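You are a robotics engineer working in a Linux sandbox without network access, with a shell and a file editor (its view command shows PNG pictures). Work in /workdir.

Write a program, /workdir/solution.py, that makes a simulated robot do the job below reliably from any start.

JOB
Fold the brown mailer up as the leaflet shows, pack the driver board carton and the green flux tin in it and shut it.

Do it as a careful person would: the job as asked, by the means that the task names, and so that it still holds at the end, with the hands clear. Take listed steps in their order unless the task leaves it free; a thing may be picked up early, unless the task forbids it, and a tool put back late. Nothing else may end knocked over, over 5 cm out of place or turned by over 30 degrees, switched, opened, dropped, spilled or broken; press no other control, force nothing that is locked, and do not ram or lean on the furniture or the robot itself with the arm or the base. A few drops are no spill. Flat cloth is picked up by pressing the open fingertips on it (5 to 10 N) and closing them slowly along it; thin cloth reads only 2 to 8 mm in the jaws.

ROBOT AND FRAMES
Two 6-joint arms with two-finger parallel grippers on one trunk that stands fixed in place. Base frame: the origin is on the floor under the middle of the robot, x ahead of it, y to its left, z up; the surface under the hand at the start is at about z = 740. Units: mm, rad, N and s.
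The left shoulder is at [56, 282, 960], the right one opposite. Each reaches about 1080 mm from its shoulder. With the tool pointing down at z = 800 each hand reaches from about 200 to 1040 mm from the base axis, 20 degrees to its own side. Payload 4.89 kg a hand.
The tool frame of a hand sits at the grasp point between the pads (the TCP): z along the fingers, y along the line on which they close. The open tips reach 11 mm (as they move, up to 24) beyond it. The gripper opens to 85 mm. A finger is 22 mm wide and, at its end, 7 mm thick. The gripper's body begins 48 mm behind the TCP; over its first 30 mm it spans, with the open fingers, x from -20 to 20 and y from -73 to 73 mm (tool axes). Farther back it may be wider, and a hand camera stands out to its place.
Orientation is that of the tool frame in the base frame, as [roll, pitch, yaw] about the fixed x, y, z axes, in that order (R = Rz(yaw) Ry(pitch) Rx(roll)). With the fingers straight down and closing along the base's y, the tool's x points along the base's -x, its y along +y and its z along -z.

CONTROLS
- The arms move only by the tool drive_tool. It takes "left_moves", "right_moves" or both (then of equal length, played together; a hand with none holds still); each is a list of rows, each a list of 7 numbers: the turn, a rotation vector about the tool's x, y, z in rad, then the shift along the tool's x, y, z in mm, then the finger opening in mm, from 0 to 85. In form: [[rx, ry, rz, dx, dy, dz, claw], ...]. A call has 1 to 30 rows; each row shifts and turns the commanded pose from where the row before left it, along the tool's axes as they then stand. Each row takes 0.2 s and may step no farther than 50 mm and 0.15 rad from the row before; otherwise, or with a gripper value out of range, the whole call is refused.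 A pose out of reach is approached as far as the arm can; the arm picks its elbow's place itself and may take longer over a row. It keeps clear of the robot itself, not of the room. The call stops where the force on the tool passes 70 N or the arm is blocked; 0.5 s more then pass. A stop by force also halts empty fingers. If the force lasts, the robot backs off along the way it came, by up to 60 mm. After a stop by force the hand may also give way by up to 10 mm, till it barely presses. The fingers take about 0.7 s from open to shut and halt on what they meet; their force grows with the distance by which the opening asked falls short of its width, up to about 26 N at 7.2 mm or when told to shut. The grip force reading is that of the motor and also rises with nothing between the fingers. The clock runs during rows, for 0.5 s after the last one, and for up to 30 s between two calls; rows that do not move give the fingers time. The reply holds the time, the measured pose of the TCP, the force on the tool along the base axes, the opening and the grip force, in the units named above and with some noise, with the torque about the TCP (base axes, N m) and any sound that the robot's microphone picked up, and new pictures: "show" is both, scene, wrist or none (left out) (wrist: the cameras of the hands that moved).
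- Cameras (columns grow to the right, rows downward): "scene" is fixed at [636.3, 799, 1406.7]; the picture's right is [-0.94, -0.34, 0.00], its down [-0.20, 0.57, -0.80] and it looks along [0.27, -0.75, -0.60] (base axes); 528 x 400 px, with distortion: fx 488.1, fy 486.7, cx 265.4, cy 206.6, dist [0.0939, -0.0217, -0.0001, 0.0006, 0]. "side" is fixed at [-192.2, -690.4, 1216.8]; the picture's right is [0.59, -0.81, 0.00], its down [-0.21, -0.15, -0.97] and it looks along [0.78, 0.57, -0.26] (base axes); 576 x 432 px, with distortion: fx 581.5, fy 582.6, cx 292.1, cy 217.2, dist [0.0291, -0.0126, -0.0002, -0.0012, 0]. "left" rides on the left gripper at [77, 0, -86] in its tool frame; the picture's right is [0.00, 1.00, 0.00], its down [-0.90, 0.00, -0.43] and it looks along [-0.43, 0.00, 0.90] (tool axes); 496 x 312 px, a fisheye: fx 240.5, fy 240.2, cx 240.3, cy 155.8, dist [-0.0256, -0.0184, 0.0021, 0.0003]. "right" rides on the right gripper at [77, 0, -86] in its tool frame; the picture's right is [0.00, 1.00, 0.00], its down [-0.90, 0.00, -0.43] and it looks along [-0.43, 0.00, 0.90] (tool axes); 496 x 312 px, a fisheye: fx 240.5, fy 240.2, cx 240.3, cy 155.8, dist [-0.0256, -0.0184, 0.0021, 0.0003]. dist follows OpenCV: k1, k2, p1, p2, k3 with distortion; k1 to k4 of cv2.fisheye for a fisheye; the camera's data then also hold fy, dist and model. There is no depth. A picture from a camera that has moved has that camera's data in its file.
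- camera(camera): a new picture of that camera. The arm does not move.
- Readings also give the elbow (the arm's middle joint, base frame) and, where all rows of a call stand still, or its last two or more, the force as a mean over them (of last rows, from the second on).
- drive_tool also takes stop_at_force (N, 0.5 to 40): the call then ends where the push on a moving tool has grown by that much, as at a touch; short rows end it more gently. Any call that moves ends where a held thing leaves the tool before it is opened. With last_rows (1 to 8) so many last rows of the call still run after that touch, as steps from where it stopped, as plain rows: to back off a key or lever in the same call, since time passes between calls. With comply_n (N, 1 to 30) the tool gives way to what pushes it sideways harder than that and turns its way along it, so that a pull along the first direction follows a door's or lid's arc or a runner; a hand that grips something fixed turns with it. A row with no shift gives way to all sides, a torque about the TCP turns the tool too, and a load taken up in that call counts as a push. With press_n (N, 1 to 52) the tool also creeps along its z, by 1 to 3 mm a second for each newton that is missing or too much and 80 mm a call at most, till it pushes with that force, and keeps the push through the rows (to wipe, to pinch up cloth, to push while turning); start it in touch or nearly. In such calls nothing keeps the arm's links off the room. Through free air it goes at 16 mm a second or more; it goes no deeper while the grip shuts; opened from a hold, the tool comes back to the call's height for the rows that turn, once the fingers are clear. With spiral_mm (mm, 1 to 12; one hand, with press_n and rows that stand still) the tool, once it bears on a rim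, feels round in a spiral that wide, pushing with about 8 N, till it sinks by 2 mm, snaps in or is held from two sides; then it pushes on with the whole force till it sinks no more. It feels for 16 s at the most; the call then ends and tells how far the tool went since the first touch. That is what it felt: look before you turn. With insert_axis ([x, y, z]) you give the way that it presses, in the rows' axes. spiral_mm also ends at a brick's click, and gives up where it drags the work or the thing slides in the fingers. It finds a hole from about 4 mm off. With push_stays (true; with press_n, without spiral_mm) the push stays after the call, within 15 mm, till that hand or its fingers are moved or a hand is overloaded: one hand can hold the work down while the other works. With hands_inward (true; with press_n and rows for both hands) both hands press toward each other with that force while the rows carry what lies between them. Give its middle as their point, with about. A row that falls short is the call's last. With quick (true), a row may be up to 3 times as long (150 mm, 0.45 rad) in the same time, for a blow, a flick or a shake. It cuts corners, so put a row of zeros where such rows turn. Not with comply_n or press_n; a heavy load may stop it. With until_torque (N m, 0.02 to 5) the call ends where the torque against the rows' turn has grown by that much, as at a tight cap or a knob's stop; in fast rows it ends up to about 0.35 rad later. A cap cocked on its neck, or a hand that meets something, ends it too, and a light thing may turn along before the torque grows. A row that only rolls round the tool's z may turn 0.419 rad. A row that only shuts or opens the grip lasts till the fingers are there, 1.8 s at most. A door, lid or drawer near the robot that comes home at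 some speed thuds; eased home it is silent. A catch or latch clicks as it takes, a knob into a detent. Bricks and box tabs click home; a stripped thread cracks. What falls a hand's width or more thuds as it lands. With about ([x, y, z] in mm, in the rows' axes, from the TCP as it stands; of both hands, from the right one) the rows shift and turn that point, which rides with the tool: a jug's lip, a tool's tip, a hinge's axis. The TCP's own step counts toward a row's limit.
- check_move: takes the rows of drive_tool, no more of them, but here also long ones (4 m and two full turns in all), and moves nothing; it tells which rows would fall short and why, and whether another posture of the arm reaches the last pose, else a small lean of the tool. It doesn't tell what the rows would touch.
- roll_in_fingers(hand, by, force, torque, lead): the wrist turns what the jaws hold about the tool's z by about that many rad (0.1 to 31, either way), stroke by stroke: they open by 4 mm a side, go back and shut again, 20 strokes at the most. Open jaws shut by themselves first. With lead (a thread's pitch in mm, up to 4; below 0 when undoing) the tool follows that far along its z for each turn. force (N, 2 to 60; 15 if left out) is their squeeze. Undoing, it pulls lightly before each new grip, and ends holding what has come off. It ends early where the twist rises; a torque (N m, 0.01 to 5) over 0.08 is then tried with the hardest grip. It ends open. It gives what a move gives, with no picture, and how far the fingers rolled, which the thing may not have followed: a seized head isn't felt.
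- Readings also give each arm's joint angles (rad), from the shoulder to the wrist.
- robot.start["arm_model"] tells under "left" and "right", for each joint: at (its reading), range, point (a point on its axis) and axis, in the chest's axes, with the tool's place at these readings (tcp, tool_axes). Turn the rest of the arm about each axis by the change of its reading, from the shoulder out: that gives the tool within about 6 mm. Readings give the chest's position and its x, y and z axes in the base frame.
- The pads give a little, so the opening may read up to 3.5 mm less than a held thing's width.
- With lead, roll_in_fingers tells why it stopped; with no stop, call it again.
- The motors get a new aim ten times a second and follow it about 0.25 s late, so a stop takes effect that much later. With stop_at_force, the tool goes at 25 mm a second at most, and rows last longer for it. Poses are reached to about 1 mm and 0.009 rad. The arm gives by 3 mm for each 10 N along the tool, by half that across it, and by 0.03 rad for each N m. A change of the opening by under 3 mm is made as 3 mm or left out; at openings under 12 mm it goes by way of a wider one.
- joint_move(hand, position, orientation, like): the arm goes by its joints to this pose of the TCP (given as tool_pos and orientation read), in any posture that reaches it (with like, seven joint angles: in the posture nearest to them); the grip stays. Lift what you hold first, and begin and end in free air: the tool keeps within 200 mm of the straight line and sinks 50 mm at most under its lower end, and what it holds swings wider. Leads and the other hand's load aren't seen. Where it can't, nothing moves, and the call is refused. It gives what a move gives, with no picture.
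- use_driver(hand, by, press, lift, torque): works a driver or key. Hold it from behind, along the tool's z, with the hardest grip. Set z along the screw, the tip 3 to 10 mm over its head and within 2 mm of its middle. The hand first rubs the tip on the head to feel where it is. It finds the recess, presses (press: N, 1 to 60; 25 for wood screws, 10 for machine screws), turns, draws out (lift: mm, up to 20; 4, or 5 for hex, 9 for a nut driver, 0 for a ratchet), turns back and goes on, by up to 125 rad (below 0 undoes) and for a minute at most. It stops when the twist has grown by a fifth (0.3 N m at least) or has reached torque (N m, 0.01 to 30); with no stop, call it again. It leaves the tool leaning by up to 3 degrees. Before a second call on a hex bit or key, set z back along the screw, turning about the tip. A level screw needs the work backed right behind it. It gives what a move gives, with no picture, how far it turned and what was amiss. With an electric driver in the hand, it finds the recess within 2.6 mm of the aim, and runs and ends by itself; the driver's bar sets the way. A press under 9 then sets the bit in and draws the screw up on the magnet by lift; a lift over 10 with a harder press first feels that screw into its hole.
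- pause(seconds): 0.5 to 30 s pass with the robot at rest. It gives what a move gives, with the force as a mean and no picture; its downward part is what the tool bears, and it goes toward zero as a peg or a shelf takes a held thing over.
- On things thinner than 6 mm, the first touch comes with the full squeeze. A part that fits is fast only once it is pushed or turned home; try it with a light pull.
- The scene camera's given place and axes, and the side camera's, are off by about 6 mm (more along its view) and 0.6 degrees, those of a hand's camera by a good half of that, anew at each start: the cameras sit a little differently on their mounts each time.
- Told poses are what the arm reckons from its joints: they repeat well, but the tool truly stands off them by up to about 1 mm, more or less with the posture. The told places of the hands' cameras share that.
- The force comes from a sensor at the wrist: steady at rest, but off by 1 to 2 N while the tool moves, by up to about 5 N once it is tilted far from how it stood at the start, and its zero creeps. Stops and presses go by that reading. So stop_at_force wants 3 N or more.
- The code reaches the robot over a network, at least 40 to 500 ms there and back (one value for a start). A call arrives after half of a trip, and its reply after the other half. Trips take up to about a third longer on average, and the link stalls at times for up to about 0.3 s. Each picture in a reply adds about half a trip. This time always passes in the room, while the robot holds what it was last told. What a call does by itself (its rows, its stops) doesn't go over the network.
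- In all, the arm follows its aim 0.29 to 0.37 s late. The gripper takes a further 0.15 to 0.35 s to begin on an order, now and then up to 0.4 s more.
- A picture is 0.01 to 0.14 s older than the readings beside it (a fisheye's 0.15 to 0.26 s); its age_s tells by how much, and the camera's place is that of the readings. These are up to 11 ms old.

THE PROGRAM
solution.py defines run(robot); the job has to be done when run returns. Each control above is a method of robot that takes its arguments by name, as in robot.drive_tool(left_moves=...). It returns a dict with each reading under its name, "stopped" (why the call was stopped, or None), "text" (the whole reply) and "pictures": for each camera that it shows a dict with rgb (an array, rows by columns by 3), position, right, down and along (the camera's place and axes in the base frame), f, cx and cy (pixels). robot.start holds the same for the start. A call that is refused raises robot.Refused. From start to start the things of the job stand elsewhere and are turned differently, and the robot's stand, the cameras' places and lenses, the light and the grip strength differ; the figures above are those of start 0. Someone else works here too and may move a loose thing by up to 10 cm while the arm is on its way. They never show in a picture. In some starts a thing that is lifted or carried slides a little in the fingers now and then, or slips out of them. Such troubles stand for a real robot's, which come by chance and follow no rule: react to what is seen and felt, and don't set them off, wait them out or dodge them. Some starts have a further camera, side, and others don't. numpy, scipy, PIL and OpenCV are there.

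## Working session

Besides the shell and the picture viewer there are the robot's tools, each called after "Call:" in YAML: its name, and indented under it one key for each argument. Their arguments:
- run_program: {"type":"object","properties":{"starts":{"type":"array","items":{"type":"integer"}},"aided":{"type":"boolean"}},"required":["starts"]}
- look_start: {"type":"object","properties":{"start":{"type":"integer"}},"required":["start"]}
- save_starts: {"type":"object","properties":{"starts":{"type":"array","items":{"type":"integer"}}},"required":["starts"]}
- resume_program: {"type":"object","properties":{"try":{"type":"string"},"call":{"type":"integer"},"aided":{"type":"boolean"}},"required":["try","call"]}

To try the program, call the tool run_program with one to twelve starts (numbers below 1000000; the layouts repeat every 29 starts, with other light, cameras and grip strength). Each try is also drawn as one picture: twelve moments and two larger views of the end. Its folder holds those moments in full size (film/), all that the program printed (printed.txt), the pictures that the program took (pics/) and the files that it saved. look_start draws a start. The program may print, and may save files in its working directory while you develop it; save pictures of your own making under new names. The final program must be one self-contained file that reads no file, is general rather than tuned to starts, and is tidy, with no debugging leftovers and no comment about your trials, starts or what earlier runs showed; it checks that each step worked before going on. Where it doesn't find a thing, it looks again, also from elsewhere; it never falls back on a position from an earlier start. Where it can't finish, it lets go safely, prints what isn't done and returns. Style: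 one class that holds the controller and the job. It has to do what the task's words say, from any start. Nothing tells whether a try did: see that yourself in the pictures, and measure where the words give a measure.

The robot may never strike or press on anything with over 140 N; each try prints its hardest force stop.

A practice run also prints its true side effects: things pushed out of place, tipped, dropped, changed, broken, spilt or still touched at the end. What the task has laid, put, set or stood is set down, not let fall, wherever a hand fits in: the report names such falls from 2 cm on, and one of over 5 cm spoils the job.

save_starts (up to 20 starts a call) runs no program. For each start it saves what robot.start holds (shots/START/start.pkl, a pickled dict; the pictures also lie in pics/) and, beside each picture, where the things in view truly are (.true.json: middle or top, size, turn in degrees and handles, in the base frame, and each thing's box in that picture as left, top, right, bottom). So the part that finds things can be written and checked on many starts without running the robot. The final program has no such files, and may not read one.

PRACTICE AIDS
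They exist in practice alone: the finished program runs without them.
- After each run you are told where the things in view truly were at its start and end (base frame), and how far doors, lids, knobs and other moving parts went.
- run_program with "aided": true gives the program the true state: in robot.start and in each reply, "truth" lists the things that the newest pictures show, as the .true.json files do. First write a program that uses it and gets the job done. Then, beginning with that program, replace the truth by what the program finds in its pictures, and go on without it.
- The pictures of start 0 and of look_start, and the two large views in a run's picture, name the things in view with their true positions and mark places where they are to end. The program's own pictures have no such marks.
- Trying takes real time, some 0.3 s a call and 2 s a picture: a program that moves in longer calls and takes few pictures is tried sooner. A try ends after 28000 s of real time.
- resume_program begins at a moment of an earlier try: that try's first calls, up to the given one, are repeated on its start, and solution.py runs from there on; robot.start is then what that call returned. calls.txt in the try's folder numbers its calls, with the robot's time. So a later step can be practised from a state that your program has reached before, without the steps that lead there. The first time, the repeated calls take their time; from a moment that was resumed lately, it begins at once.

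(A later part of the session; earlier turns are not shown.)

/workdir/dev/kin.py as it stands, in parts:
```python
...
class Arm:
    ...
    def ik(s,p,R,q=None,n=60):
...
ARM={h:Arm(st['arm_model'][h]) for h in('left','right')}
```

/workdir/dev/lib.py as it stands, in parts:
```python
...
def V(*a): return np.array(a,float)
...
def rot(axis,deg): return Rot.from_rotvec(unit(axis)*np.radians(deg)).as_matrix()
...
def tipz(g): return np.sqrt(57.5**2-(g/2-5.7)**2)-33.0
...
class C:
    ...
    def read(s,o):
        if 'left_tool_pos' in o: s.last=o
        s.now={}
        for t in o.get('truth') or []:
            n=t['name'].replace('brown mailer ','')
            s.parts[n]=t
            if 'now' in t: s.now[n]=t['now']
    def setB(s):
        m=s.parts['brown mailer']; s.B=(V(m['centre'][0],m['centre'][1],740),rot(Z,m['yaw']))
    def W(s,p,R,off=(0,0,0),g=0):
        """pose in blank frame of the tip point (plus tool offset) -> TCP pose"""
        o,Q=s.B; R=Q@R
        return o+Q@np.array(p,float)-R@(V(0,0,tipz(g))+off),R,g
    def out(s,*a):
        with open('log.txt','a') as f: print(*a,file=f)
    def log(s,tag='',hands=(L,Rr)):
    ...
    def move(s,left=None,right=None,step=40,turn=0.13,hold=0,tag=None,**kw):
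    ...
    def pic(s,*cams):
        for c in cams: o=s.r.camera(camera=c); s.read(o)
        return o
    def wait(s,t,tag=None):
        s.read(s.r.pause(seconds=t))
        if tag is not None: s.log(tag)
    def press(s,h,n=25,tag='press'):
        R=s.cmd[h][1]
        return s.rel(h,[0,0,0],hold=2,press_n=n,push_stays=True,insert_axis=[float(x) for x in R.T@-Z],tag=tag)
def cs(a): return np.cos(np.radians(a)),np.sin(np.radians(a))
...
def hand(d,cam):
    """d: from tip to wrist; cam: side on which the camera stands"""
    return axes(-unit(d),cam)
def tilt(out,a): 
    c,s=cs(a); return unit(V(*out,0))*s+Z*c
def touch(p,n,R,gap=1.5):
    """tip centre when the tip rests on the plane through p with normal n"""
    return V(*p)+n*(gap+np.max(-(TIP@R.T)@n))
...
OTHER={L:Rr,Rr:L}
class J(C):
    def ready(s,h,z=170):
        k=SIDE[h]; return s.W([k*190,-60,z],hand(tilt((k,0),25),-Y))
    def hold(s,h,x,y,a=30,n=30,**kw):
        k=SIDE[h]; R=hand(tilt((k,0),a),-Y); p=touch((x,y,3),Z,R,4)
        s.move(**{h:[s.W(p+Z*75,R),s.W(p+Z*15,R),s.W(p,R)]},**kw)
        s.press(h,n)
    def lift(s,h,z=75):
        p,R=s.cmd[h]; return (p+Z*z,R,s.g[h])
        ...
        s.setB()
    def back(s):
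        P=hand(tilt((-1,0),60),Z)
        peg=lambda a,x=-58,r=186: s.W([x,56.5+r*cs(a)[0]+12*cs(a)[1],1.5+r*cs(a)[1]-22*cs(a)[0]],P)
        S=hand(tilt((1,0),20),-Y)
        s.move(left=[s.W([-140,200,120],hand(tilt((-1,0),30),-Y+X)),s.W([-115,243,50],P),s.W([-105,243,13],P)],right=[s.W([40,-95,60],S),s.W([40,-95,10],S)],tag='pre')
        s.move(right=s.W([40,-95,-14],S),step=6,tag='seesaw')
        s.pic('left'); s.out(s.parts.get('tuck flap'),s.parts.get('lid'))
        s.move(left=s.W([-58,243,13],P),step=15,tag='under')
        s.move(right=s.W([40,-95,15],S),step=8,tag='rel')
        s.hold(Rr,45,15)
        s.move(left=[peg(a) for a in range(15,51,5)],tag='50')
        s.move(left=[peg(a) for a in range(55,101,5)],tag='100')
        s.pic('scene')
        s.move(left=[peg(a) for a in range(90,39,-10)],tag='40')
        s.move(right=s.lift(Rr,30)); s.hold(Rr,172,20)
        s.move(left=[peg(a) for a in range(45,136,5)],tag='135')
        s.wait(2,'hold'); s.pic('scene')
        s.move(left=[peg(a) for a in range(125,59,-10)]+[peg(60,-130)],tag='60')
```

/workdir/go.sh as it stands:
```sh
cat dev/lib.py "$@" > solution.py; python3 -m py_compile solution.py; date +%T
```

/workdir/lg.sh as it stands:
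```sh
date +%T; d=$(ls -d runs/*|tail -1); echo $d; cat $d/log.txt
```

View /workdir/tmp/a.png

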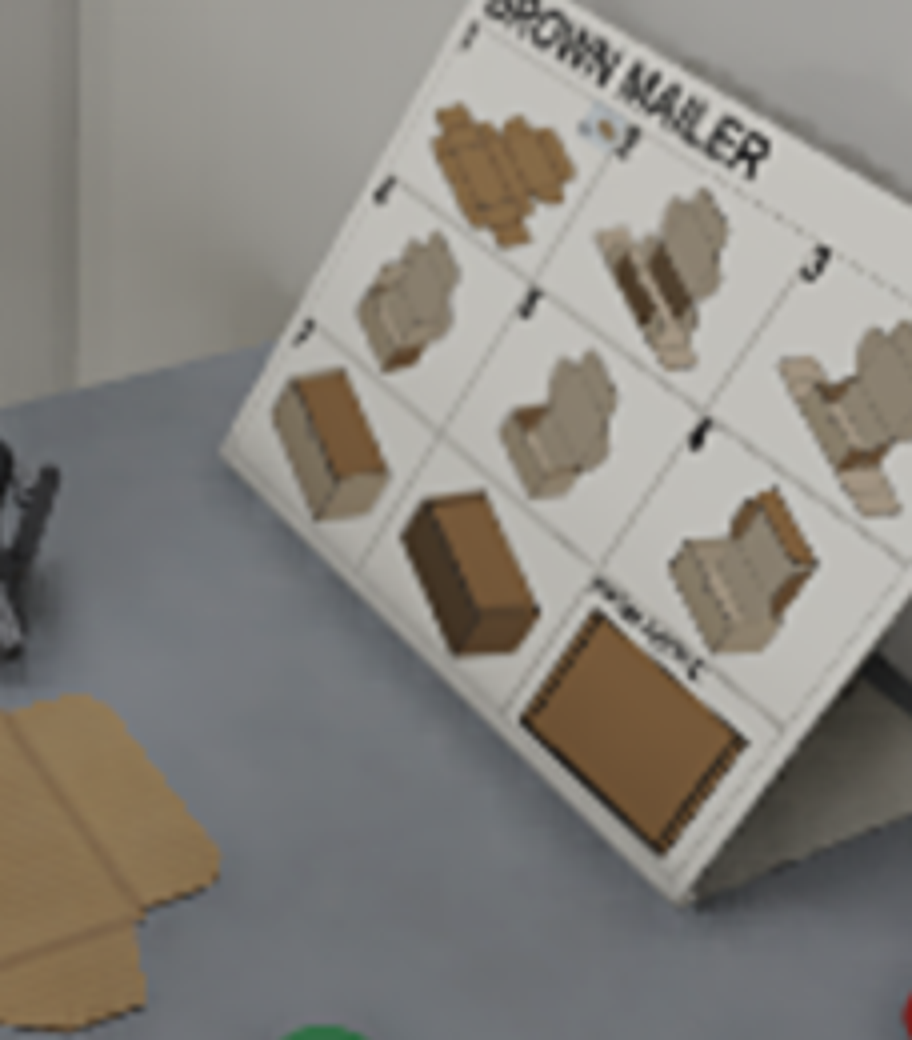

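```bash
cd /workdir; cat > dev/geo.py <<'E'
import numpy as np,sys
sys.path.insert(0,'/workdir/dev')
from lib import *
from kin import ARM
def mir(P,sx=1,sy=1): return np.array(P,float)*[sx,sy]
def rect(x0,x1,y0,y1): return np.array([[x0,y0],[x1,y0],[x1,y1],[x0,y1]],float)
EAR=[[90,60],[143,60],[143,97],[118,113],[90,113]]
WING=[[82+49*np.sin(a),167-49*np.cos(a)] for a in np.linspace(0,np.pi/2,6)]+[[131,202],[82,218]]
PAN={'base':(None,None,None,rect(-93,93,-56.5,56.5)),
 'fw':('base',(0,-56.5),-X,rect(-90,90,-114.5,-56.5)),'bw':('base',(0,56.5),X,rect(-90,90,56.5,114.5)),
 'l':('bw',(0,114.5),X,rect(-82,82,114.5,224)),'tf':('l',(0,224),X,np.array([[-78,224],[78,224],[78,264],[64,278],[-64,278],[-78,264]],float))}
for c,k in(('l',-1),('r',1)):
    a=-k*Y
    PAN[c+'fe']=('fw',(k*90,0),a,mir(EAR,k,-1)); PAN[c+'be']=('bw',(k*90,0),a,mir(EAR,k,1)); PAN[c+'lW']=('l',(k*82,0),a,mir(WING,k))
    PAN[c+'ow']=('base',(k*93,0),a,mir(rect(93,151.2,-57.5,57.5),k)); PAN[c+'wt']=(c+'ow',(k*151.2,0),a,mir(rect(151.2,158.1,-56,56),k))
    PAN[c+'iw']=(c+'wt',(k*158.1,0),a,mir([[158.1,-54],[217,-51],[217,51],[158.1,54]],k))
def frames(ang):
    T={'base':(np.eye(3),V(0,0,1.5))}
    for n,(p,h,a,P) in PAN.items():
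        if p:
            R,t=T[p]; Q=rot(a,ang.get(n,0)); h=V(*h,0); T[n]=(R@Q,t+R@(h-Q@h))
    return T
def pdist(pts,P):
    """signed distance of points (panel coords) to the prism"""
    q=pts[:,:2]; A=P; B=np.roll(P,-1,0); e=B-A
    s=np.sign(np.sum(A[:,0]*B[:,1]-A[:,1]*B[:,0]))
    d=q[:,None]-A; t=np.clip((d*e).sum(-1)/(e*e).sum(-1),0,1)
    dd=np.linalg.norm(d-t[...,None]*e,axis=-1).min(1)
    ins=((e[:,0]*d[...,1]-e[:,1]*d[...,0])*s>=0).all(1); dd=np.where(ins,-dd,dd); dz=np.abs(pts[:,2])-1.5
    return np.where((dd<0)&(dz<0),np.maximum(dd,dz),np.hypot(np.maximum(dd,0),np.maximum(dz,0)))
def box(x0,x1,y0,y1,z0,z1,h=4):
    f=lambda a,b:np.linspace(a,b,max(2,int(abs(b-a)/h)+1)); G=np.stack(np.meshgrid(f(x0,x1),f(y0,y1),f(z0,z1),indexing='ij'),-1)
    m=np.ones(G.shape[:3],bool); m[1:-1,1:-1,1:-1]=False; return G[m]
_c={}
def cloud(g):
    g=round(g)
    if g in _c: return _c[g]
    t=tipz(g); o={}
    for s,n in((1,'+'),(-1,'-')):
        f=[box(-11,11,g/2,g/2+7.5,t-37.5,t,2.5),box(-10,10,g/2+7,g/2+13,t-37,t-6,2.5)]
        o['pad'+n]=np.vstack(f)*[1,s,1]
        k=[]; w=62+11*g/85
        for z in np.arange(-78,t-33,4.):
            yo=np.interp(z,[-78,-65,t-45,t-33],[w-8,w,g/2+27,g/2+13]); yi=np.interp(z,[-60,t-45],[8,g/2+2])
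            k.append(box(-19,19,yi,yo,z,z+.1) if z<t-42 else box(-13,13,yi,yo,z,z+.1))
        o['link'+n]=np.vstack(k)*[1,s,1]
    a=np.linspace(0,2*np.pi,40); cyl=lambda r,z0,z1:np.array([[r*np.cos(u),r*np.sin(u),z] for u in a for z in np.arange(z0,z1+.1,6)])
    o['body']=np.vstack([box(-20,20,-40,40,-95,-46),cyl(38,-140,-80),box(-54,-30,-17,17,-122,-75)])
    o['cam']=np.vstack([box(63,99,-22,22,-115,-76),box(30,65,-15,15,-125,-105)])
    o['wrist']=cyl(42,-290,-140)
    _c[g]=o; return o
def tcp(p,R,g=0,off=(0,0,0)): return np.array(p,float)-R@(V(0,0,tipz(g))+off),R,g
def clear(pose,ang,E=32,lim=12,other=None):
    p,R,g=pose; T=frames(ang); out=[]
    for part,c in cloud(g).items():
        w=c@R.T+p
        for n,(Q,t) in T.items():
            d=pdist((w-t)@Q,PAN[n][3]).min()
            if d<lim: out.append((d,part,n))
        dy=-E-w[:,1]; dz=w[:,2]; d=np.where((dy<0)&(dz<0),np.maximum(dy,dz),np.hypot(np.maximum(dy,0),np.maximum(dz,0))).min()
        if d<lim: out.append((d,part,'TABLE'))
    if other is not None:
        from scipy.spatial import cKDTree
        a=np.vstack(list(cloud(g).values()))@R.T+p; b=np.vstack(list(cloud(other[2]).values()))@other[1].T+other[0]
        d=cKDTree(a[::3]).query(b[::3])[0].min()
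        if d<60: out.append((d,'','HAND'))
    best={}
    for d,part,n in sorted(out):
        best.setdefault((part[:3]=='pad',n),(d,part,n))
    return ' '.join(f'{part}/{n}:{d:.0f}' for d,part,n in best.values())
def reach(h,poses,c=(672,180),q=None):
    Q=rot(Z,-90); out=[]
    for p,R,g in poses:
        q,e=ARM[h].ik(V(*c,740)+Q@p,Q@R,q,150); out.append((round(e,1),np.round(q,2)))
    return out
def az(a,lean_): 
    """direction tip->wrist: azimuth a (deg, 0=+x, 90=+y), lean from vertical"""
    return tilt(cs(a),lean_)
E
cat > tmp/t1.py <<'E'
import sys; sys.path.insert(0,'/workdir/dev')
from geo import *
np.set_printoptions(precision=2)
print(ARM['left'].rng.T)
# holder under the back wall sweep
for tip,a,ln,cam in [((65,-15),-45,60,Z),((70,-15),-30,60,Z),((70,-15),-30,60,Z-Y),((75,-15),-20,62,Z-Y),((60,-15),-60,65,Z),((60,-15),-60,60,Z+X),((60,-15),-75,62,-Z),((60,-15),-90,60,-Z),((40,-15),-90,65,-Z)]:
    R=hand(az(a,ln),cam); P=tcp(touch((*tip,3),Z,R,0),R)
    print(tip,a,ln,cam,reach('right',[P]))
    for th in(0,120,134,145,155): print('   ',th,clear(P,dict(bw=th,l=8 if th<140 and th else 0)))
E
python3 tmp/t1.py
```

```text
[[-2.97 -1.66  0.03 -1.15 -2.97 -3.05]
 [ 2.97  1.95  2.86  4.76  2.97  3.05]]
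(65, -15) -45 60 [0. 0. 1.] [(np.float64(0.0), array([0.47, 1.06, 1.74, 3.82, 1.3 , 2.98]))]
    0 pad+/base:0 pad+/TABLE:3 pad+/row:10
    120 pad+/base:0 pad+/TABLE:3 cam/tf:3 cam/rlW:5 pad+/row:10 cam/l:12
    134 pad+/base:0 body/rlW:2 pad+/TABLE:3 cam/l:8 pad+/row:10 cam/tf:11
    145 link+/rlW:-1 pad+/base:0 pad+/TABLE:3 pad+/row:10 link+/l:10
    155 link+/rlW:-1 link-/l:-1 pad+/rlW:-1 link-/tf:-1 pad+/base:0 pad+/l:1 pad+/TABLE:3 pad+/bw:9 pad+/row:10
(70, -15) -30 60 [0. 0. 1.] [(np.float64(0.0), array([0.37, 1.05, 1.73, 3.71, 1.  , 2.76]))]
    0 pad+/base:0 pad+/TABLE:3 pad+/row:7
    120 cam/rlW:-1 pad+/base:0 pad+/TABLE:3 pad+/row:7
    134 pad+/base:0 body/rlW:1 pad+/TABLE:3 pad+/row:7
    145 link+/rlW:-1 pad+/base:0 pad+/TABLE:3 pad+/row:7 pad+/rlW:10
    155 link-/rlW:-1 pad+/rlW:-1 link-/l:-1 pad+/base:0 pad+/l:1 pad+/TABLE:3 pad+/bw:7 pad+/row:7
(70, -15) -30 60 [ 0. -1.  1.] [(np.float64(0.0), array([0.37, 1.05, 1.73, 3.71, 1.  , 1.81]))]
    0 pad-/base:0 pad-/TABLE:3 link-/rfe:3 link-/row:4 pad-/row:6 link-/TABLE:12
    120 link+/rlW:-1 pad-/base:0 pad-/TABLE:3 link-/rfe:3 link-/row:4 pad-/row:6 link-/TABLE:12
    134 link+/rlW:-1 pad-/base:0 cam/tf:1 pad-/TABLE:3 link-/rfe:3 link-/row:4 pad-/row:6 link+/l:10 link-/TABLE:12
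    145 link+/rlW:-1 pad-/base:0 cam/tf:2 pad-/TABLE:3 link-/rfe:3 link-/row:4 link+/l:6 pad-/row:6 pad+/rlW:9 pad+/l:11 link-/TABLE:12
    155 link+/rlW:-1 pad+/rlW:-1 pad+/l:-1 pad-/base:0 pad-/TABLE:3 link-/rfe:3 link-/row:4 link+/l:5 pad-/row:6 pad+/bw:7 cam/tf:9 pad+/rbe:11 link-/TABLE:12
(75, -15) -20 62 [ 0. -1.  1.] [(np.float64(0.0), array([0.31, 1.06, 1.69, 3.61, 0.8 , 1.68]))]
    0 pad-/base:-0 link-/row:1 link-/rwt:2 pad-/row:3 pad-/TABLE:3 link-/rfe:6 link-/riw:7 link-/TABLE:8
    120 link+/rlW:-1 pad-/base:-0 link-/row:1 link-/rwt:2 pad-/row:3 pad-/TABLE:3 link-/rfe:6 link-/riw:7 link-/TABLE:8
    134 link+/rlW:-1 pad-/base:-0 link-/row:1 link-/rwt:2 pad-/row:3 pad-/TABLE:3 link-/rfe:6 link-/riw:7 link-/TABLE:8
    145 link+/rlW:-1 pad-/base:-0 link-/row:1 link-/rwt:2 pad-/row:3 pad-/TABLE:3 link-/rfe:6 link-/riw:7 pad+/rlW:8 link-/TABLE:8 link+/rbe:11 pad+/l:11
    155 link-/rlW:-1 pad+/rlW:-1 pad+/l:-1 pad-/base:-0 link-/row:1 link-/rwt:2 pad-/row:3 pad-/TABLE:3 pad+/bw:6 link-/rfe:6 link-/riw:7 link-/TABLE:8 pad+/rbe:8
(60, -15) -60 65 [0. 0. 1.] [(np.float64(22.8), array([0.59, 1.12, 1.68, 3.94, 1.63, 3.05]))]
    0 pad+/base:0 body/rfe:3 pad+/TABLE:3 link+/base:11 link+/row:11 link-/fw:11
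    120 pad+/base:0 body/rfe:3 pad+/TABLE:3 cam/tf:10 link+/base:11 link+/row:11 link-/fw:11
    134 cam/tf:-1 pad+/base:0 body/rfe:3 pad+/TABLE:3 cam/l:6 cam/rlW:10 link+/base:11 link+/row:11 link-/fw:11
    145 pad+/base:0 body/rfe:3 pad+/TABLE:3 link+/rlW:6 cam/tf:9 link+/base:11 link+/row:11 link-/fw:11
    155 link+/rlW:-1 body/tf:-1 link-/l:-1 pad+/base:0 body/rfe:3 pad+/TABLE:3 pad+/rlW:4 pad+/l:4 link+/base:11 link+/row:11 link-/fw:11 pad+/bw:11
(60, -15) -60 60 [1. 0. 1.] [(np.float64(0.0), array([ 0.59,  1.07,  1.7 ,  3.81,  1.63, -2.16]))]
    0 pad+/base:0 link+/rfe:3 pad+/TABLE:3 link+/fw:5 link+/base:7 link+/row:8
    120 pad+/base:0 link+/rfe:3 pad+/TABLE:3 link+/fw:5 link+/base:7 cam/rlW:8 link+/row:8
    134 link-/tf:-1 link-/l:-1 pad+/base:0 link+/rfe:3 pad+/TABLE:3 link+/fw:5 cam/rlW:5 link+/base:7 link+/row:8
    145 link-/rlW:-1 link-/l:-1 link-/tf:-1 pad+/base:0 link+/rfe:3 pad+/TABLE:3 link+/fw:5 link+/base:7 link+/row:8
    155 link-/l:-1 pad-/l:-1 link+/rlW:-1 body/tf:-1 pad+/base:0 link+/rfe:3 pad-/rlW:3 pad+/TABLE:3 link+/fw:5 link+/base:7 link+/row:8 pad-/bw:11
(60, -15) -75 62 [-0. -0. -1.] [(np.float64(0.0), array([0.69, 1.11, 1.61, 3.76, 1.95, 0.21]))]
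    0 pad+/base:0 pad+/TABLE:3 cam/rfe:10
    120 pad+/base:0 pad+/TABLE:3 cam/rfe:10
    134 pad+/base:0 pad+/TABLE:3 body/l:4 body/tf:4 body/rlW:7 cam/rfe:10
    145 body/tf:-1 body/l:-1 pad+/base:0 pad+/TABLE:3 body/rlW:4 cam/rfe:10
    155 link+/l:-1 link+/tf:-1 link-/rlW:-1 pad+/base:0 pad+/TABLE:3 pad-/l:4 pad-/rlW:5 cam/rfe:10 pad-/bw:12
(60, -15) -90 60 [-0. -0. -1.] [(np.float64(0.0), array([0.77, 1.11, 1.51, 3.52, 2.22, 0.45]))]
    0 pad+/base:0 pad+/TABLE:3
    120 pad+/base:0 pad+/TABLE:3
    134 pad+/base:0 body/tf:2 body/l:3 pad+/TABLE:3 body/rlW:10
    145 body/tf:-1 body/l:-0 pad+/base:0 pad+/TABLE:3 body/rlW:8
    155 body/l:-1 link-/rlW:-1 body/tf:-1 pad+/base:0 pad+/TABLE:3 pad+/l:4 pad-/rlW:11
(40, -15) -90 65 [-0. -0. -1.] [(np.float64(0.0), array([0.8 , 1.19, 1.42, 3.59, 2.28, 0.41]))]
    0 pad+/base:0 pad+/TABLE:3 link+/fw:11 link+/base:12
    120 pad+/base:0 pad+/TABLE:3 link+/fw:11 link+/base:12
    134 pad+/base:0 pad+/TABLE:3 link+/fw:11 body/tf:11 link+/base:12
    145 body/tf:-1 pad+/base:0 pad+/TABLE:3 body/l:4 link+/fw:11 link+/base:12
    155 body/tf:-1 body/l:-1 link-/rlW:-1 pad+/base:0 pad+/TABLE:3 pad+/l:7 link+/fw:11 link+/base:12
```

```bash
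cd /workdir; cat >> dev/geo.py <<'E'
def gap(pose,ang,name):
    p,R,g=pose; Q,t=frames(ang)[name]; w=np.vstack(list(cloud(g).values()))@R.T+p
    return pdist((w-t)@Q,PAN[name][3]).min()
def polar(th,r,n):
    """point at radius r along a panel raised by th, n behind its mid-plane: (outward, up)"""
    c,s=cs(th); return r*c+n*s,1.5+r*s-n*c
E
cat > tmp/t1.py <<'E'
import sys; sys.path.insert(0,'/workdir/dev')
from geo import *
np.set_printoptions(precision=2)
for a in(145,155):
  R=hand(az(a,60),Z)
  print(a)
  for th in(12,20,40,60,80,100,120,134,145):
    for n in np.arange(40,0,-1.):
        u,z=polar(th,188,n); P=tcp((-58,56.5+u,z),R)
        if gap(P,dict(bw=th),'tf')<0.5: break
    print(th,n,clear(P,dict(bw=th),lim=25),reach('left',[P],(672,160)))
E
python3 tmp/t1.py
```

```text
145
12 27.0 link+/tf:0 pad+/tf:2 pad+/TABLE:5 body/TABLE:17 pad+/l:17 [(np.float64(514.2), array([-0.27,  1.95,  0.03, -1.15,  0.45,  0.67]))]
20 22.0 pad+/tf:0 link+/tf:1 pad+/l:16 [(np.float64(512.5), array([-0.26,  1.95,  0.03, -1.15,  0.46,  0.66]))]
40 18.0 pad+/tf:-0 link+/tf:5 pad+/l:19 [(np.float64(506.7), array([-0.26,  1.95,  0.03, -1.15,  0.51,  0.62]))]
60 16.0 pad+/tf:-0 link+/tf:9 pad+/l:19 pad+/llW:25 [(np.float64(192.9), array([-0.14,  1.61,  0.03,  0.28,  0.86,  0.53]))]
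80 14.0 pad+/tf:0 link+/tf:14 pad+/l:15 pad+/llW:23 [(np.float64(0.0), array([-0.14,  1.11,  0.5 ,  0.74,  0.89,  0.49]))]
100 10.0 pad+/tf:0 pad+/l:12 link+/tf:18 pad+/llW:23 [(np.float64(0.0), array([-0.16,  0.86,  0.96,  0.95,  0.9 ,  0.48]))]
120 9.0 pad+/tf:0 pad+/l:12 link+/tf:24 pad+/llW:24 [(np.float64(0.0), array([-0.17,  0.72,  1.27,  1.11,  0.91,  0.47]))]
134 10.0 pad+/tf:-0 pad-/l:11 pad+/llW:24 [(np.float64(0.0), array([-0.18,  0.67,  1.44,  1.22,  0.92,  0.46]))]
145 11.0 pad+/tf:-0 pad-/l:10 pad+/llW:23 [(np.float64(0.0), array([-0.19,  0.65,  1.54,  1.3 ,  0.92,  0.45]))]
155
12 27.0 link-/tf:0 pad-/tf:2 pad+/TABLE:5 pad+/l:16 body/TABLE:17 link+/l:22 [(np.float64(283.4), array([-0.15,  1.84,  0.03,  0.49,  0.74,  0.72]))]
20 23.0 pad+/tf:-0 link-/tf:1 pad+/l:15 [(np.float64(265.9), array([-0.16,  1.79,  0.03,  0.47,  0.74,  0.72]))]
40 21.0 pad+/tf:0 link+/tf:4 pad+/l:18 [(np.float64(166.7), array([-0.16,  1.63,  0.03,  0.53,  0.75,  0.68]))]
60 17.0 pad+/tf:-0 link+/tf:8 pad+/l:17 pad+/llW:23 [(np.float64(0.0), array([-0.16,  1.23,  0.35,  0.81,  0.77,  0.63]))]
80 15.0 pad+/tf:-0 link+/tf:12 pad+/l:15 pad+/llW:23 [(np.float64(0.0), array([-0.17,  0.96,  0.81,  0.99,  0.78,  0.62]))]
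100 11.0 pad+/tf:0 pad+/l:12 link+/tf:15 pad+/llW:24 [(np.float64(0.0), array([-0.19,  0.76,  1.16,  1.13,  0.79,  0.6 ]))]
120 11.0 pad+/tf:0 pad+/l:13 link+/tf:22 pad+/llW:25 [(np.float64(0.0), array([-0.21,  0.64,  1.43,  1.26,  0.81,  0.59]))]
134 11.0 pad+/tf:-0 pad-/l:12 link+/tf:24 pad+/llW:25 [(np.float64(0.0), array([-0.22,  0.59,  1.58,  1.36,  0.82,  0.58]))]
145 12.0 pad+/tf:0 pad-/l:11 pad-/llW:24 link+/tf:25 [(np.float64(0.0), array([-0.23,  0.58,  1.68,  1.44,  0.82,  0.57]))]
```

```bash
cd /workdir; cat > tmp/t1.py <<'E'
import sys; sys.path.insert(0,'/workdir/dev')
from geo import *
np.set_printoptions(precision=2)
A=ARM['left']; print(A.pt,A.ax,A.tcp)
for yc in(140,220):
  for th in(15,25,40,60,80,100,120,134,145):
    ln=np.interp(th,[15,60],[72,90]); u=V(0,*cs(th))
    R=hand(az(180,ln),-u)
    for n in np.arange(40,0,-1.):
        uu,z=polar(th,192,n); P=tcp((-58,56.5+uu,z),R)
        if gap(P,dict(bw=th),'tf')<0.5: break
    print(th,n,clear(P,dict(bw=th),lim=25) if yc==140 else '',reach('left',[P],(672,yc)))
E
python3 tmp/t1.py
```

```text
[[  60.   420.   960. ]
 [  56.1  282.1  960. ]
 [ 120.5  411.3 1380.6]
 [ 495.7  400.5 1267.6]
 [ 492.   273.6 1267.6]
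 [ 591.9  270.7 1167.5]] [[ 0.    0.   -1.  ]
 [ 0.03  1.    0.  ]
 [ 0.03  1.    0.  ]
 [-0.03 -1.    0.  ]
 [ 1.   -0.03 -0.  ]
 [ 0.    0.    1.  ]] [ 591.8  270.6 1025.5]
15 21.0 link+/TABLE:-2 pad-/tf:-0 link-/tf:7 link-/l:15 pad-/l:16 pad+/TABLE:18 link-/llW:19 pad-/llW:22 [(np.float64(0.0), array([-0.19,  1.3 ,  0.72,  1.48,  0.37, -0.81]))]
25 19.0 pad-/tf:-0 link-/tf:9 pad-/l:16 link-/l:17 link-/llW:20 pad-/llW:23 [(np.float64(0.0), array([-0.2 ,  1.26,  0.73,  1.31,  0.31, -1.12]))]
40 17.0 pad-/tf:0 link-/tf:11 pad-/l:15 link-/l:17 link-/llW:20 pad-/llW:22 [(np.float64(0.0), array([-0.21,  1.2 ,  0.74,  0.96,  0.25, -1.69]))]
60 15.0 pad-/tf:0 link-/tf:14 pad-/l:15 link-/l:15 link-/llW:17 pad-/llW:20 [(np.float64(0.0), array([-0.23,  1.19,  0.7 ,  0.31,  0.23, -2.62]))]
80 15.0 pad-/tf:0 link-/tf:14 pad-/l:15 link-/l:15 link-/llW:17 pad-/llW:20 [(np.float64(0.0), array([-0.25,  0.98,  1.04,  0.45,  0.25, -2.97]))]
100 15.0 pad-/tf:0 link-/tf:14 pad-/l:15 link-/l:15 link-/llW:17 pad-/llW:20 [(np.float64(50.8), array([-0.28,  0.82,  1.34,  0.59,  0.27, -3.05]))]
120 15.0 pad-/tf:0 link-/tf:14 pad-/l:15 link-/l:15 link-/llW:17 pad-/llW:20 [(np.float64(119.3), array([-0.31,  0.72,  1.59,  0.75,  0.3 , -3.05]))]
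134 15.0 pad-/tf:0 link-/tf:14 pad-/l:15 link-/l:15 link-/llW:17 pad-/llW:20 [(np.float64(167.8), array([-0.33,  0.69,  1.73,  0.87,  0.33, -3.05]))]
145 15.0 pad-/tf:0 link-/tf:14 pad-/l:15 link-/l:15 link-/llW:17 pad-/llW:20 [(np.float64(206.1), array([-0.35,  0.7 ,  1.82,  0.97,  0.34, -3.05]))]
15 21.0  [(np.float64(0.0), array([-0.28,  1.34,  0.59,  1.22,  0.42, -1.01]))]
25 19.0  [(np.float64(0.0), array([-0.29,  1.31,  0.58,  1.04,  0.38, -1.32]))]
40 17.0  [(np.float64(0.0), array([-0.31,  1.27,  0.58,  0.71,  0.34, -1.85]))]
60 15.0  [(np.float64(0.0), array([-0.33,  1.22,  0.63,  0.28,  0.33, -2.62]))]
80 15.0  [(np.float64(0.0), array([-0.36,  1.  ,  1.  ,  0.43,  0.36, -2.97]))]
100 15.0  [(np.float64(51.6), array([-0.39,  0.84,  1.3 ,  0.57,  0.39, -3.05]))]
120 15.0  [(np.float64(120.8), array([-0.43,  0.74,  1.55,  0.72,  0.43, -3.05]))]
134 15.0  [(np.float64(169.5), array([-0.47,  0.72,  1.69,  0.84,  0.46, -3.05]))]
145 15.0  [(np.float64(207.9), array([-0.49,  0.72,  1.78,  0.94,  0.49, -3.05]))]
```

```bash
cd /workdir; cat > tmp/t1.py <<'E'
import sys; sys.path.insert(0,'/workdir/dev')
from geo import *
np.set_printoptions(precision=2)
R=hand(az(180,55),Z)
for th in(15,25,40,60,80,100,120,134,145):
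    for n in np.arange(60,0,-1.):
        uu,z=polar(th,128,n); P=tcp((-106,56.5+uu,z),R)
        if gap(P,dict(bw=th),'llW')<0.5: break
    Rh=hand(az(-85,65),-Z); H=tcp(touch((-10,-15,3),Z,Rh,0),Rh)
    print(th,n,z.round(),clear(P,dict(bw=th),lim=25,other=H),reach('left',[P],(672,160)))
print(reach('right',[H],(672,220)),reach('right',[H],(622,220)),clear(H,dict(bw=134,l=10),lim=20))
E
python3 tmp/t1.py
```

```text
15 46.0 -10.0 pad+/TABLE:-19 link+/TABLE:-1 link+/llW:-0 pad+/llW:13 [(np.float64(0.0), array([-0.25,  1.12,  1.07,  1.86,  0.65,  1.16]))]
25 48.0 12.0 link+/llW:0 pad+/TABLE:3 pad+/llW:14 link+/TABLE:21 [(np.float64(0.0), array([-0.25,  1.09,  1.07,  1.83,  0.65,  1.16]))]
40 47.0 48.0 link+/llW:-0 pad+/llW:15 [(np.float64(0.0), array([-0.25,  1.02,  1.11,  1.8 ,  0.65,  1.15]))]
60 29.0 98.0 link+/llW:-0 pad+/llW:2 pad+/l:24 [(np.float64(0.0), array([-0.26,  0.87,  1.27,  1.78,  0.66,  1.13]))]
80 18.0 124.0 pad+/llW:-0 link+/llW:3 pad+/l:19 [(np.float64(0.0), array([-0.28,  0.73,  1.45,  1.8 ,  0.66,  1.11]))]
100 15.0 130.0 pad+/llW:-0 link+/llW:6 pad+/l:19 [(np.float64(0.0), array([-0.3 ,  0.63,  1.61,  1.84,  0.67,  1.08]))]
120 15.0 120.0 pad+/llW:-0 link+/llW:11 pad+/l:21 [(np.float64(0.0), array([-0.32,  0.56,  1.75,  1.89,  0.68,  1.05]))]
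134 14.0 103.0 pad+/llW:-0 link+/llW:13 pad+/l:22 [(np.float64(0.0), array([-0.34,  0.54,  1.85,  1.95,  0.69,  1.02]))]
145 13.0 86.0 pad+/llW:-0 link+/llW:15 pad+/l:23 [(np.float64(0.0), array([-0.35,  0.54,  1.91,  2.  ,  0.69,  1.01]))]
[(np.float64(0.0), array([0.87, 1.27, 1.18, 3.44, 2.26, 0.4 ]))] [(np.float64(0.0), array([0.92, 1.23, 1.29, 3.48, 2.31, 0.44]))] pad+/base:0 pad+/TABLE:3 body/tf:6 body/l:8 link+/fw:11 link-/base:11 pad+/fw:15
```

```bash
cd /workdir; sed -i 's/hand(az(180,55),Z)/hand(az(180,62),Z)/; s/tcp((-106,/tcp((-112,/' tmp/t1.py; python3 tmp/t1.py
```

```text
15 25.0 10.0 pad+/llW:-0 pad+/TABLE:1 link-/llW:5 body/TABLE:9 [(np.float64(0.0), array([-0.28,  1.12,  1.06,  1.71,  0.56,  1.03]))]
25 26.0 32.0 pad+/llW:-0 link+/llW:5 pad+/TABLE:22 [(np.float64(0.0), array([-0.28,  1.08,  1.08,  1.69,  0.56,  1.03]))]
40 26.0 64.0 pad+/llW:-0 link+/llW:5 [(np.float64(0.0), array([-0.28,  1.  ,  1.14,  1.66,  0.56,  1.02]))]
60 23.0 101.0 pad+/llW:-0 link+/llW:5 [(np.float64(0.0), array([-0.29,  0.89,  1.26,  1.65,  0.56,  1.  ]))]
80 18.0 124.0 pad+/llW:0 link+/llW:8 [(np.float64(0.0), array([-0.31,  0.77,  1.42,  1.67,  0.57,  0.97]))]
100 15.0 130.0 pad+/llW:-0 link+/llW:11 [(np.float64(0.0), array([-0.33,  0.67,  1.58,  1.7 ,  0.58,  0.94]))]
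120 16.0 120.0 pad+/llW:0 link+/llW:15 [(np.float64(0.0), array([-0.36,  0.6 ,  1.72,  1.75,  0.6 ,  0.9 ]))]
134 15.0 104.0 pad+/llW:-0 link+/llW:18 [(np.float64(0.0), array([-0.37,  0.58,  1.82,  1.8 ,  0.61,  0.88]))]
145 14.0 86.0 pad+/llW:0 link+/llW:19 [(np.float64(0.0), array([-0.38,  0.59,  1.88,  1.85,  0.61,  0.86]))]
[(np.float64(0.0), array([0.87, 1.27, 1.18, 3.44, 2.26, 0.4 ]))] [(np.float64(0.0), array([0.92, 1.23, 1.29, 3.48, 2.31, 0.44]))] pad+/base:0 pad+/TABLE:3 body/tf:6 body/l:8 link+/fw:11 link-/base:11 pad+/fw:15
```

```bash
cd /workdir; python3 - <<'E'
s=open('dev/lib.py').read()
i=s.index('class J(C):')
s=s[:i]+'''def az(a,lean_): return tilt(cs(a),lean_)
def polar(th,r,n):
    c,s=cs(th); return r*c+n*s,1.5+r*s-n*c
'''+s[i:s.index('    def back(s):')]
open('dev/lib.py','w').write(s)
E
cat > dev/e3.py <<'E'
def run(robot):
    s=J(robot); s.pic('scene'); s.setB()
    P=hand(az(180,62),Z); S=hand(az(-85,65),-Z)
    def peg(a,x=-112):
        u,z=polar(a,128,np.interp(a,[60,100],[25,15])); return s.W([x,56.5+u,z],P)
    s.move(left=[s.W([-150,120,120],hand(az(180,30),-Y-X)),s.W([-155,185,60],P),s.W([-150,185,20],P)],right=[s.W([60,-140,150],hand(az(-60,35),-Y)),s.W([-10,-95,60],S),s.W([-10,-95,16],S)],tag='pre')
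    s.move(right=s.W([-10,-95,-9],S),step=6,tag='seesaw')
    s.move(left=s.W([-112,185,20],P),step=15,tag='under')
    s.move(right=[s.W([-10,-95,25],S),s.W([-10,-15,40],S),s.W(touch((-10,-15,3),Z,S,3),S)],step=12,tag='rel')
    s.press(Rr,15)
    s.move(left=[peg(a) for a in range(25,91,5)],tag='90'); s.pic('scene'); s.log()
    for top,t in((140,1),(140,8),(144,4)):
        s.move(left=[peg(a) for a in np.linspace(95,top,8)],tag=top); s.wait(t); s.pic('scene'); s.log()
        s.move(left=[peg(a) for a in np.linspace(top-8,65,8)]); s.pic('scene'); s.log('back')
E
./go.sh dev/e3.py
```

```text
bash: ./go.sh: Permission denied
```

Call:
resume_program:
  try: "011_start3"
  call: 8
  aided: true

```text
start 3: the program ran to its end; ended at 66 s after 23 calls; force stops 0; side effects: mailer right inner is still touched; picture: runs/012_start3/film.png
truly, at the start (base frame, mm): brown mailer middle [785.0, 204.0, 741.0], turned -89.0 degrees; driver board carton middle [734.0, -98.0, 748.0], turned -85.0 degrees; brown mailer inside top [789.0, 204.0, 743.0], turned -89.0 degrees; green flux tin middle [921.0, -22.0, 748.0], turned -5.0 degrees; duster middle [749.0, -226.0, 757.0], its own corners [[815.0, -136.0, 741.0], [849.0, -231.0, 746.0], [680.0, -238.0, 749.0], [695.0, -149.0, 741.0]], 25% lying open; brown mailer left front ear middle [699.0, 318.0, 741.0], turned to -0.0 degrees (shut 90.0, open 0.0); brown mailer front wall middle [699.0, 204.0, 741.0], turned to 0.0 degrees (shut 90.0, open 0.0); brown mailer left outer wall middle [783.0, 327.0, 741.0], turned to -0.0 degrees (shut 90.0, open 0.0); brown mailer left wall top middle [783.0, 359.0, 741.0], turned to 0.0 degrees (shut 90.0, open 0.0); brown mailer left inner wall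 middle [783.0, 391.0, 741.0], turned to 0.0 degrees (shut 90.0, open 0.0); brown mailer right inner wall middle [787.0, 18.0, 741.0], turned to 0.0 degrees (shut 90.0, open 0.0); brown mailer right front ear middle [702.0, 89.0, 741.0], turned to -0.0 degrees (shut 90.0, open 0.0); brown mailer right wall top middle [786.0, 50.0, 741.0], turned to 0.0 degrees (shut 90.0, open 0.0); green wax stick middle [940.0, -190.0, 775.0], turned -90.0 degrees; brown mailer left back ear middle [868.0, 320.0, 741.0], turned to 0.0 degrees (shut 90.0, open 0.0); blue polishing block middle [940.0, -260.0, 766.0], turned -90.0 degrees
truly, at the end (base frame, mm): brown mailer middle [659.0, 178.0, 742.0], turned -86.0 degrees; driver board carton middle [734.0, -98.0, 748.0], turned -85.0 degrees; brown mailer inside top [663.0, 178.0, 743.0], turned -86.0 degrees; green flux tin middle [921.0, -22.0, 748.0], turned -5.0 degrees; brown mailer right inner wall middle [673.0, -8.0, 741.0], turned to 1.1 degrees (shut 90.0, open 0.0); brown mailer right wall top middle [670.0, 23.0, 741.0], turned to -1.0 degrees (shut 90.0, open 0.0); brown mailer right outer wall middle [668.0, 56.0, 742.0], turned to -0.0 degrees (shut 90.0, open 0.0); brown mailer right back ear middle [738.0, 69.0, 765.0], turned to 1.2 degrees (shut 90.0, open 0.0); brown mailer left lid wing middle [751.0, 288.0, 845.0], turned to 6.5 degrees (shut 90.0, open 0.0); brown mailer right front ear middle [583.0, 57.0, 741.0], turned to 0.0 degrees (shut 90.0, open 0.0); brown mailer right lid wing middle [771.0, 83.0, 844.0], turned to -6.0 degrees (shut 90.0, open 0.0); brown mailer tuck flap middle [783.0, 187.0, 921.0], turned to 1.5 degrees (shut 90.0, open 0.0); brown mailer lid middle [761.0, 186.0, 843.0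], turned to 15.8 degrees (shut 90.0, open 0.0); brown mailer left back ear middle [721.0, 298.0, 765.0], turned to 0.1 degrees (shut 90.0, open 0.0); brown mailer back wall middle [730.0, 183.0, 766.0], turned to 58.0 degrees (shut 90.0, open 0.0); brown mailer front wall middle [574.0, 172.0, 741.0], turned to -1.3 degrees (shut 90.0, open 0.0)
truly, parts that move: brown mailer left front ear turns from 90 (shut) to 0 (open) degrees: -0 at the start, -0 to -0 on the way, 0 at the end; brown mailer front wall turns from 90 (shut) to 0 (open) degrees: 0 at the start, -1.4 to 0.1 on the way, -1.3 at the end; brown mailer left outer wall turns from 90 (shut) to 0 (open) degrees: -0 at the start, -0 to 0.8 on the way, 0.2 at the end; brown mailer left wall top turns from 90 (shut) to 0 (open) degrees: 0 at the start, -0.1 to 0 on the way, -0.1 at the end; brown mailer left inner wall turns from 90 (shut) to 0 (open) degrees: 0 at the start, 0 to 0 on the way, 0 at the end; brown mailer right inner wall turns from 90 (shut) to 0 (open) degrees: 0 at the start, 0 to 1.2 on the way, 1.1 at the end; brown mailer right front ear turns from 90 (shut) to 0 (open) degrees: -0 at the start, -0 to -0 on the way, 0 at the end; brown mailer right wall top turns from 90 (shut) to 0 (open) degrees: 0 at the start, -1 to 0.1 on the way, -1 at the end
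```

```bash
cd /workdir; ./lg.sh
```

```text
bash: ./lg.sh: Permission denied
```

```bash
cd /workdir; chmod +x go.sh lg.sh; ./go.sh dev/e3.py; tail -3 solution.py
```

```text
11:10:45
    for top,t in((140,1),(140,8),(144,4)):
        s.move(left=[peg(a) for a in np.linspace(95,top,8)],tag=top); s.wait(t); s.pic('scene'); s.log()
        s.move(left=[peg(a) for a in np.linspace(top-8,65,8)]); s.pic('scene'); s.log('back')
```

Call:
resume_program:
  try: "011_start3"
  call: 8
  aided: true

```text
start 3: the program ran to its end; ended at 69 s after 23 calls; force stops 0; side effects: mailer is still touched; picture: runs/013_start3/film.png
truly, at the start (base frame, mm): brown mailer middle [785.0, 204.0, 741.0], turned -89.0 degrees; driver board carton middle [734.0, -98.0, 748.0], turned -85.0 degrees; brown mailer inside top [789.0, 204.0, 743.0], turned -89.0 degrees; green flux tin middle [921.0, -22.0, 748.0], turned -5.0 degrees; duster middle [749.0, -226.0, 757.0], its own corners [[815.0, -136.0, 741.0], [849.0, -231.0, 746.0], [680.0, -238.0, 749.0], [695.0, -149.0, 741.0]], 25% lying open; brown mailer left front ear middle [699.0, 318.0, 741.0], turned to -0.0 degrees (shut 90.0, open 0.0); brown mailer front wall middle [699.0, 204.0, 741.0], turned to 0.0 degrees (shut 90.0, open 0.0); brown mailer left outer wall middle [783.0, 327.0, 741.0], turned to -0.0 degrees (shut 90.0, open 0.0); brown mailer left wall top middle [783.0, 359.0, 741.0], turned to 0.0 degrees (shut 90.0, open 0.0); brown mailer left inner wall middle [783.0, 391.0, 741.0], turned to 0.0 degrees (shut 90.0, open 0.0); brown mailer right inner wall middle [787.0, 18.0, 741.0], turned to 0.0 degrees (shut 90.0, open 0.0); brown mailer right front ear middle [702.0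, 89.0, 741.0], turned to -0.0 degrees (shut 90.0, open 0.0); brown mailer right wall top middle [786.0, 50.0, 741.0], turned to 0.0 degrees (shut 90.0, open 0.0); green wax stick middle [940.0, -190.0, 775.0], turned -90.0 degrees; brown mailer left back ear middle [868.0, 320.0, 741.0], turned to 0.0 degrees (shut 90.0, open 0.0); blue polishing block middle [940.0, -260.0, 766.0], turned -90.0 degrees
truly, at the end (base frame, mm): brown mailer middle [671.0, 183.0, 741.0], turned -89.0 degrees; driver board carton middle [734.0, -98.0, 748.0], turned -85.0 degrees; brown mailer inside top [675.0, 183.0, 743.0], turned -89.0 degrees; green flux tin middle [921.0, -22.0, 748.0], turned -5.0 degrees; brown mailer front wall middle [586.0, 182.0, 741.0], turned to -1.0 degrees (shut 90.0, open 0.0); brown mailer left front ear middle [586.0, 297.0, 741.0], turned to 0.1 degrees (shut 90.0, open 0.0); brown mailer left lid wing middle [840.0, 287.0, 749.0], turned to 19.1 degrees (shut 90.0, open 0.0); brown mailer left outer wall middle [670.0, 306.0, 742.0], turned to 0.2 degrees (shut 90.0, open 0.0); brown mailer back wall middle [757.0, 184.0, 742.0], turned to 1.0 degrees (shut 90.0, open 0.0); brown mailer left back ear middle [754.0, 299.0, 742.0], turned to -0.0 degrees (shut 90.0, open 0.0); brown mailer right front ear middle [589.0, 67.0, 741.0], turned to 0.1 degrees (shut 90.0, open 0.0); brown mailer right outer wall middle [673.0, 61.0, 742.0], turned to 0.7 degrees (shut 90.0, open 0.0); brown mailer left wall top middle [669.0, 338.0, 742.0], turned to -0.3 degrees (shut 90.0, open 0.0); brown mailer right wall top middle [673.0, 28.0, 742.0], turned to 0.4 degrees (shut 90.0, open 0.0); brown mailer right back ear middle [757.0, 69.0, 742.0], turned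 to 0.0 degrees (shut 90.0, open 0.0); brown mailer lid middle [841.0, 185.0, 742.0], turned to -1.3 degrees (shut 90.0, open 0.0)
truly, parts that move: brown mailer left front ear turns from 90 (shut) to 0 (open) degrees: -0 at the start, -0 to 0.1 on the way, 0.1 at the end; brown mailer front wall turns from 90 (shut) to 0 (open) degrees: 0 at the start, -1.7 to 0.1 on the way, -1 at the end; brown mailer left outer wall turns from 90 (shut) to 0 (open) degrees: -0 at the start, -0 to 0.3 on the way, 0.2 at the end; brown mailer left wall top turns from 90 (shut) to 0 (open) degrees: 0 at the start, -0.3 to 0 on the way, -0.3 at the end; brown mailer left inner wall turns from 90 (shut) to 0 (open) degrees: 0 at the start, -0.2 to 0 on the way, -0.2 at the end; brown mailer right inner wall turns from 90 (shut) to 0 (open) degrees: 0 at the start, 0 to 0.4 on the way, 0.4 at the end; brown mailer right front ear turns from 90 (shut) to 0 (open) degrees: -0 at the start, -0 to 0.1 on the way, 0.1 at the end; brown mailer right wall top turns from 90 (shut) to 0 (open) degrees: 0 at the start, 0 to 0.4 on the way, 0.4 at the end
```

```bash
cd /workdir; ./lg.sh
```

```text
11:14:14
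runs/013_start3
[pre] 25s L(-149.4 185.1 20.0)g0F(1.9 3.6 1.2) R(-10.6 -95.6 16.2)g0F(0.2 -2.9 -1.3) |box(0 0 2)0 
[seesaw] 27s LF(2 3 1) R(-10.7 -95.3 -7.7)g0F(1.1 -3.2 -0.5) |box(-0 -4 11)0 t16 bw=-1 fw=-2
[under] 28s L(-111.7 184.8 19.9)g0F(2.1 3.7 1.0) RF(1 -4 -1) |box(-0 -4 11)0 t16 bw=-1 fw=-2
[rel] 32s LF(2 4 1) R(-10.4 -15.6 16.6)g0F(0.6 -2.5 -1.0) |box(1 -3 8)0 t11 bw=-1 fw=-2 llW=1
[press] 33s LF(1 3 -0) R(-11.0 -15.2 12.3)g0F(2.4 -2.4 13.5) |box(-0 -2 2)0 t2 bw=9 fw=-2 llW=11 l=5
[90] 37s L(-112.2 73.7 129.6)g0F(1.1 6.3 0.8) RF(5 -15 16) |box(-0 -10 22)-1 t38 bw=14 fw=-2 llW=42 l=8
[] 37s L(-112.2 73.7 129.6)g0F(1.1 6.3 0.8) R(-11.2 -20.4 20.6)g0e(-0 -5 8)F(4.9 -14.6 15.9) |box(-0 -10 22)-1 t38 bw=14 fw=-2 llW=42 l=8
[140] 39s L(-111.9 -31.4 95.6)g0F(1.8 3.7 1.2) RF(2 -4 14) |box(0 0 1)0 bw=1 fw=-1 row=1
[] 41s L(-111.7 -31.8 95.8)g0F(2.0 3.7 1.2) R(-10.8 -16.0 11.9)g0F(2.2 -3.9 14.0) |box(0 0 1)0 bw=1 fw=-1 row=1
[back] 44s L(-111.7 132.1 107.2)g0F(2.4 3.9 0.7) R(-10.8 -16.0 11.9)g0F(2.2 -4.1 14.5) |box(0 0 1)0 bw=1 fw=-1 llW=19 l=-1 row=1
[140] 47s L(-111.5 -32.0 95.6)g0F(2.0 3.5 1.1) RF(2 -4 14) |box(0 0 1)0 bw=1 fw=-1 row=1
[] 55s L(-111.4 -31.9 95.6)g0F(2.1 3.5 1.2) R(-10.9 -15.9 12.0)g0F(1.7 -3.4 14.2) |box(0 0 1)0 bw=1 fw=-1 row=1
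[back] 58s L(-111.3 132.5 107.3)g0F(2.1 3.2 0.8) R(-10.9 -15.9 11.9)g0F(1.5 -3.5 14.3) |box(0 0 1)0 bw=1 fw=-1 llW=19 l=-1 row=1
[144] 61s L(-111.5 -37.8 88.9)g0F(2.0 3.6 1.2) RF(1 -3 14) |box(0 0 1)0 bw=1 fw=-1 row=1
[] 66s L(-111.2 -38.1 89.2)g0F(1.8 3.7 1.1) R(-11.0 -15.9 12.0)g0F(1.6 -3.3 14.3) |box(0 0 1)0 bw=1 fw=-1 row=1
[back] 68s L(-111.1 132.6 107.7)g0F(1.6 3.6 0.9) R(-11.0 -15.9 12.0)g0F(1.4 -3.3 14.1) |box(0 0 1)0 bw=1 fw=-1 llW=19 l=-1 row=1
```

```bash
cd /workdir; cat > tmp/t1.py <<'E'
import sys; sys.path.insert(0,'/workdir/dev')
from geo import *
np.set_printoptions(precision=2)
for th in(12,15,25,40,60,80,100,120,134,145):
    R=hand(az(180,55),V(0,*cs(min(th*1.2,90))))
    for n in np.arange(60,0,-1.):
        uu,z=polar(th,190,n); P=tcp((-58,56.5+uu,z),R)
        if gap(P,dict(bw=th),'tf')<0.5: break
    Rh=hand(az(-85,65),-Z); H=tcp(touch((10,-15,3),Z,Rh,0),Rh)
    print(th,n,z.round(),clear(P,dict(bw=th),lim=25,other=H),reach('left',[P],(685,160)))
E
python3 tmp/t1.py
```

```text
12 44.0 -2.0 pad-/TABLE:-11 link-/TABLE:-4 link+/tf:-0 link+/l:8 pad+/tf:11 link+/llW:14 pad+/l:20 pad+/llW:25 [(np.float64(0.0), array([-0.17,  1.31,  0.68,  1.74,  0.63,  2.64]))]
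15 44.0 8.0 pad-/TABLE:-1 link+/tf:-0 link-/TABLE:6 link+/l:9 pad+/tf:12 link+/llW:15 pad+/l:21 [(np.float64(0.0), array([-0.17,  1.29,  0.68,  1.73,  0.63,  2.59]))]
25 37.0 48.0 link+/tf:-0 pad+/tf:6 link+/l:14 link+/llW:19 pad+/l:21 [(np.float64(0.0), array([-0.17,  1.21,  0.74,  1.71,  0.63,  2.4 ]))]
40 29.0 101.0 link+/tf:-0 pad+/tf:1 pad+/l:19 link+/l:21 [(np.float64(0.0), array([-0.18,  1.07,  0.87,  1.7 ,  0.63,  2.1 ]))]
60 23.0 155.0 pad+/tf:0 link+/tf:3 pad+/l:16 [(np.float64(0.0), array([-0.19,  0.89,  1.09,  1.72,  0.64,  1.63]))]
80 18.0 185.0 pad+/tf:-0 link+/tf:6 pad+/l:16 [(np.float64(0.0), array([-0.21,  0.7 ,  1.34,  1.76,  0.64,  1.22]))]
100 15.0 191.0 pad+/tf:-0 link+/tf:9 pad+/l:16 [(np.float64(0.0), array([-0.23,  0.55,  1.58,  1.82,  0.65,  1.19]))]
120 15.0 174.0 pad+/tf:-0 link+/tf:14 pad+/l:17 [(np.float64(0.0), array([-0.25,  0.45,  1.8 ,  1.9 ,  0.65,  1.15]))]
134 14.0 148.0 pad+/tf:-0 pad-/l:16 link+/tf:17 [(np.float64(0.0), array([-0.27,  0.41,  1.93,  1.98,  0.66,  1.12]))]
145 13.0 121.0 pad+/tf:-0 pad-/l:14 link+/tf:19 /HAND:48 [(np.float64(0.0), array([-0.28,  0.41,  2.03,  2.06,  0.67,  1.1 ]))]
```

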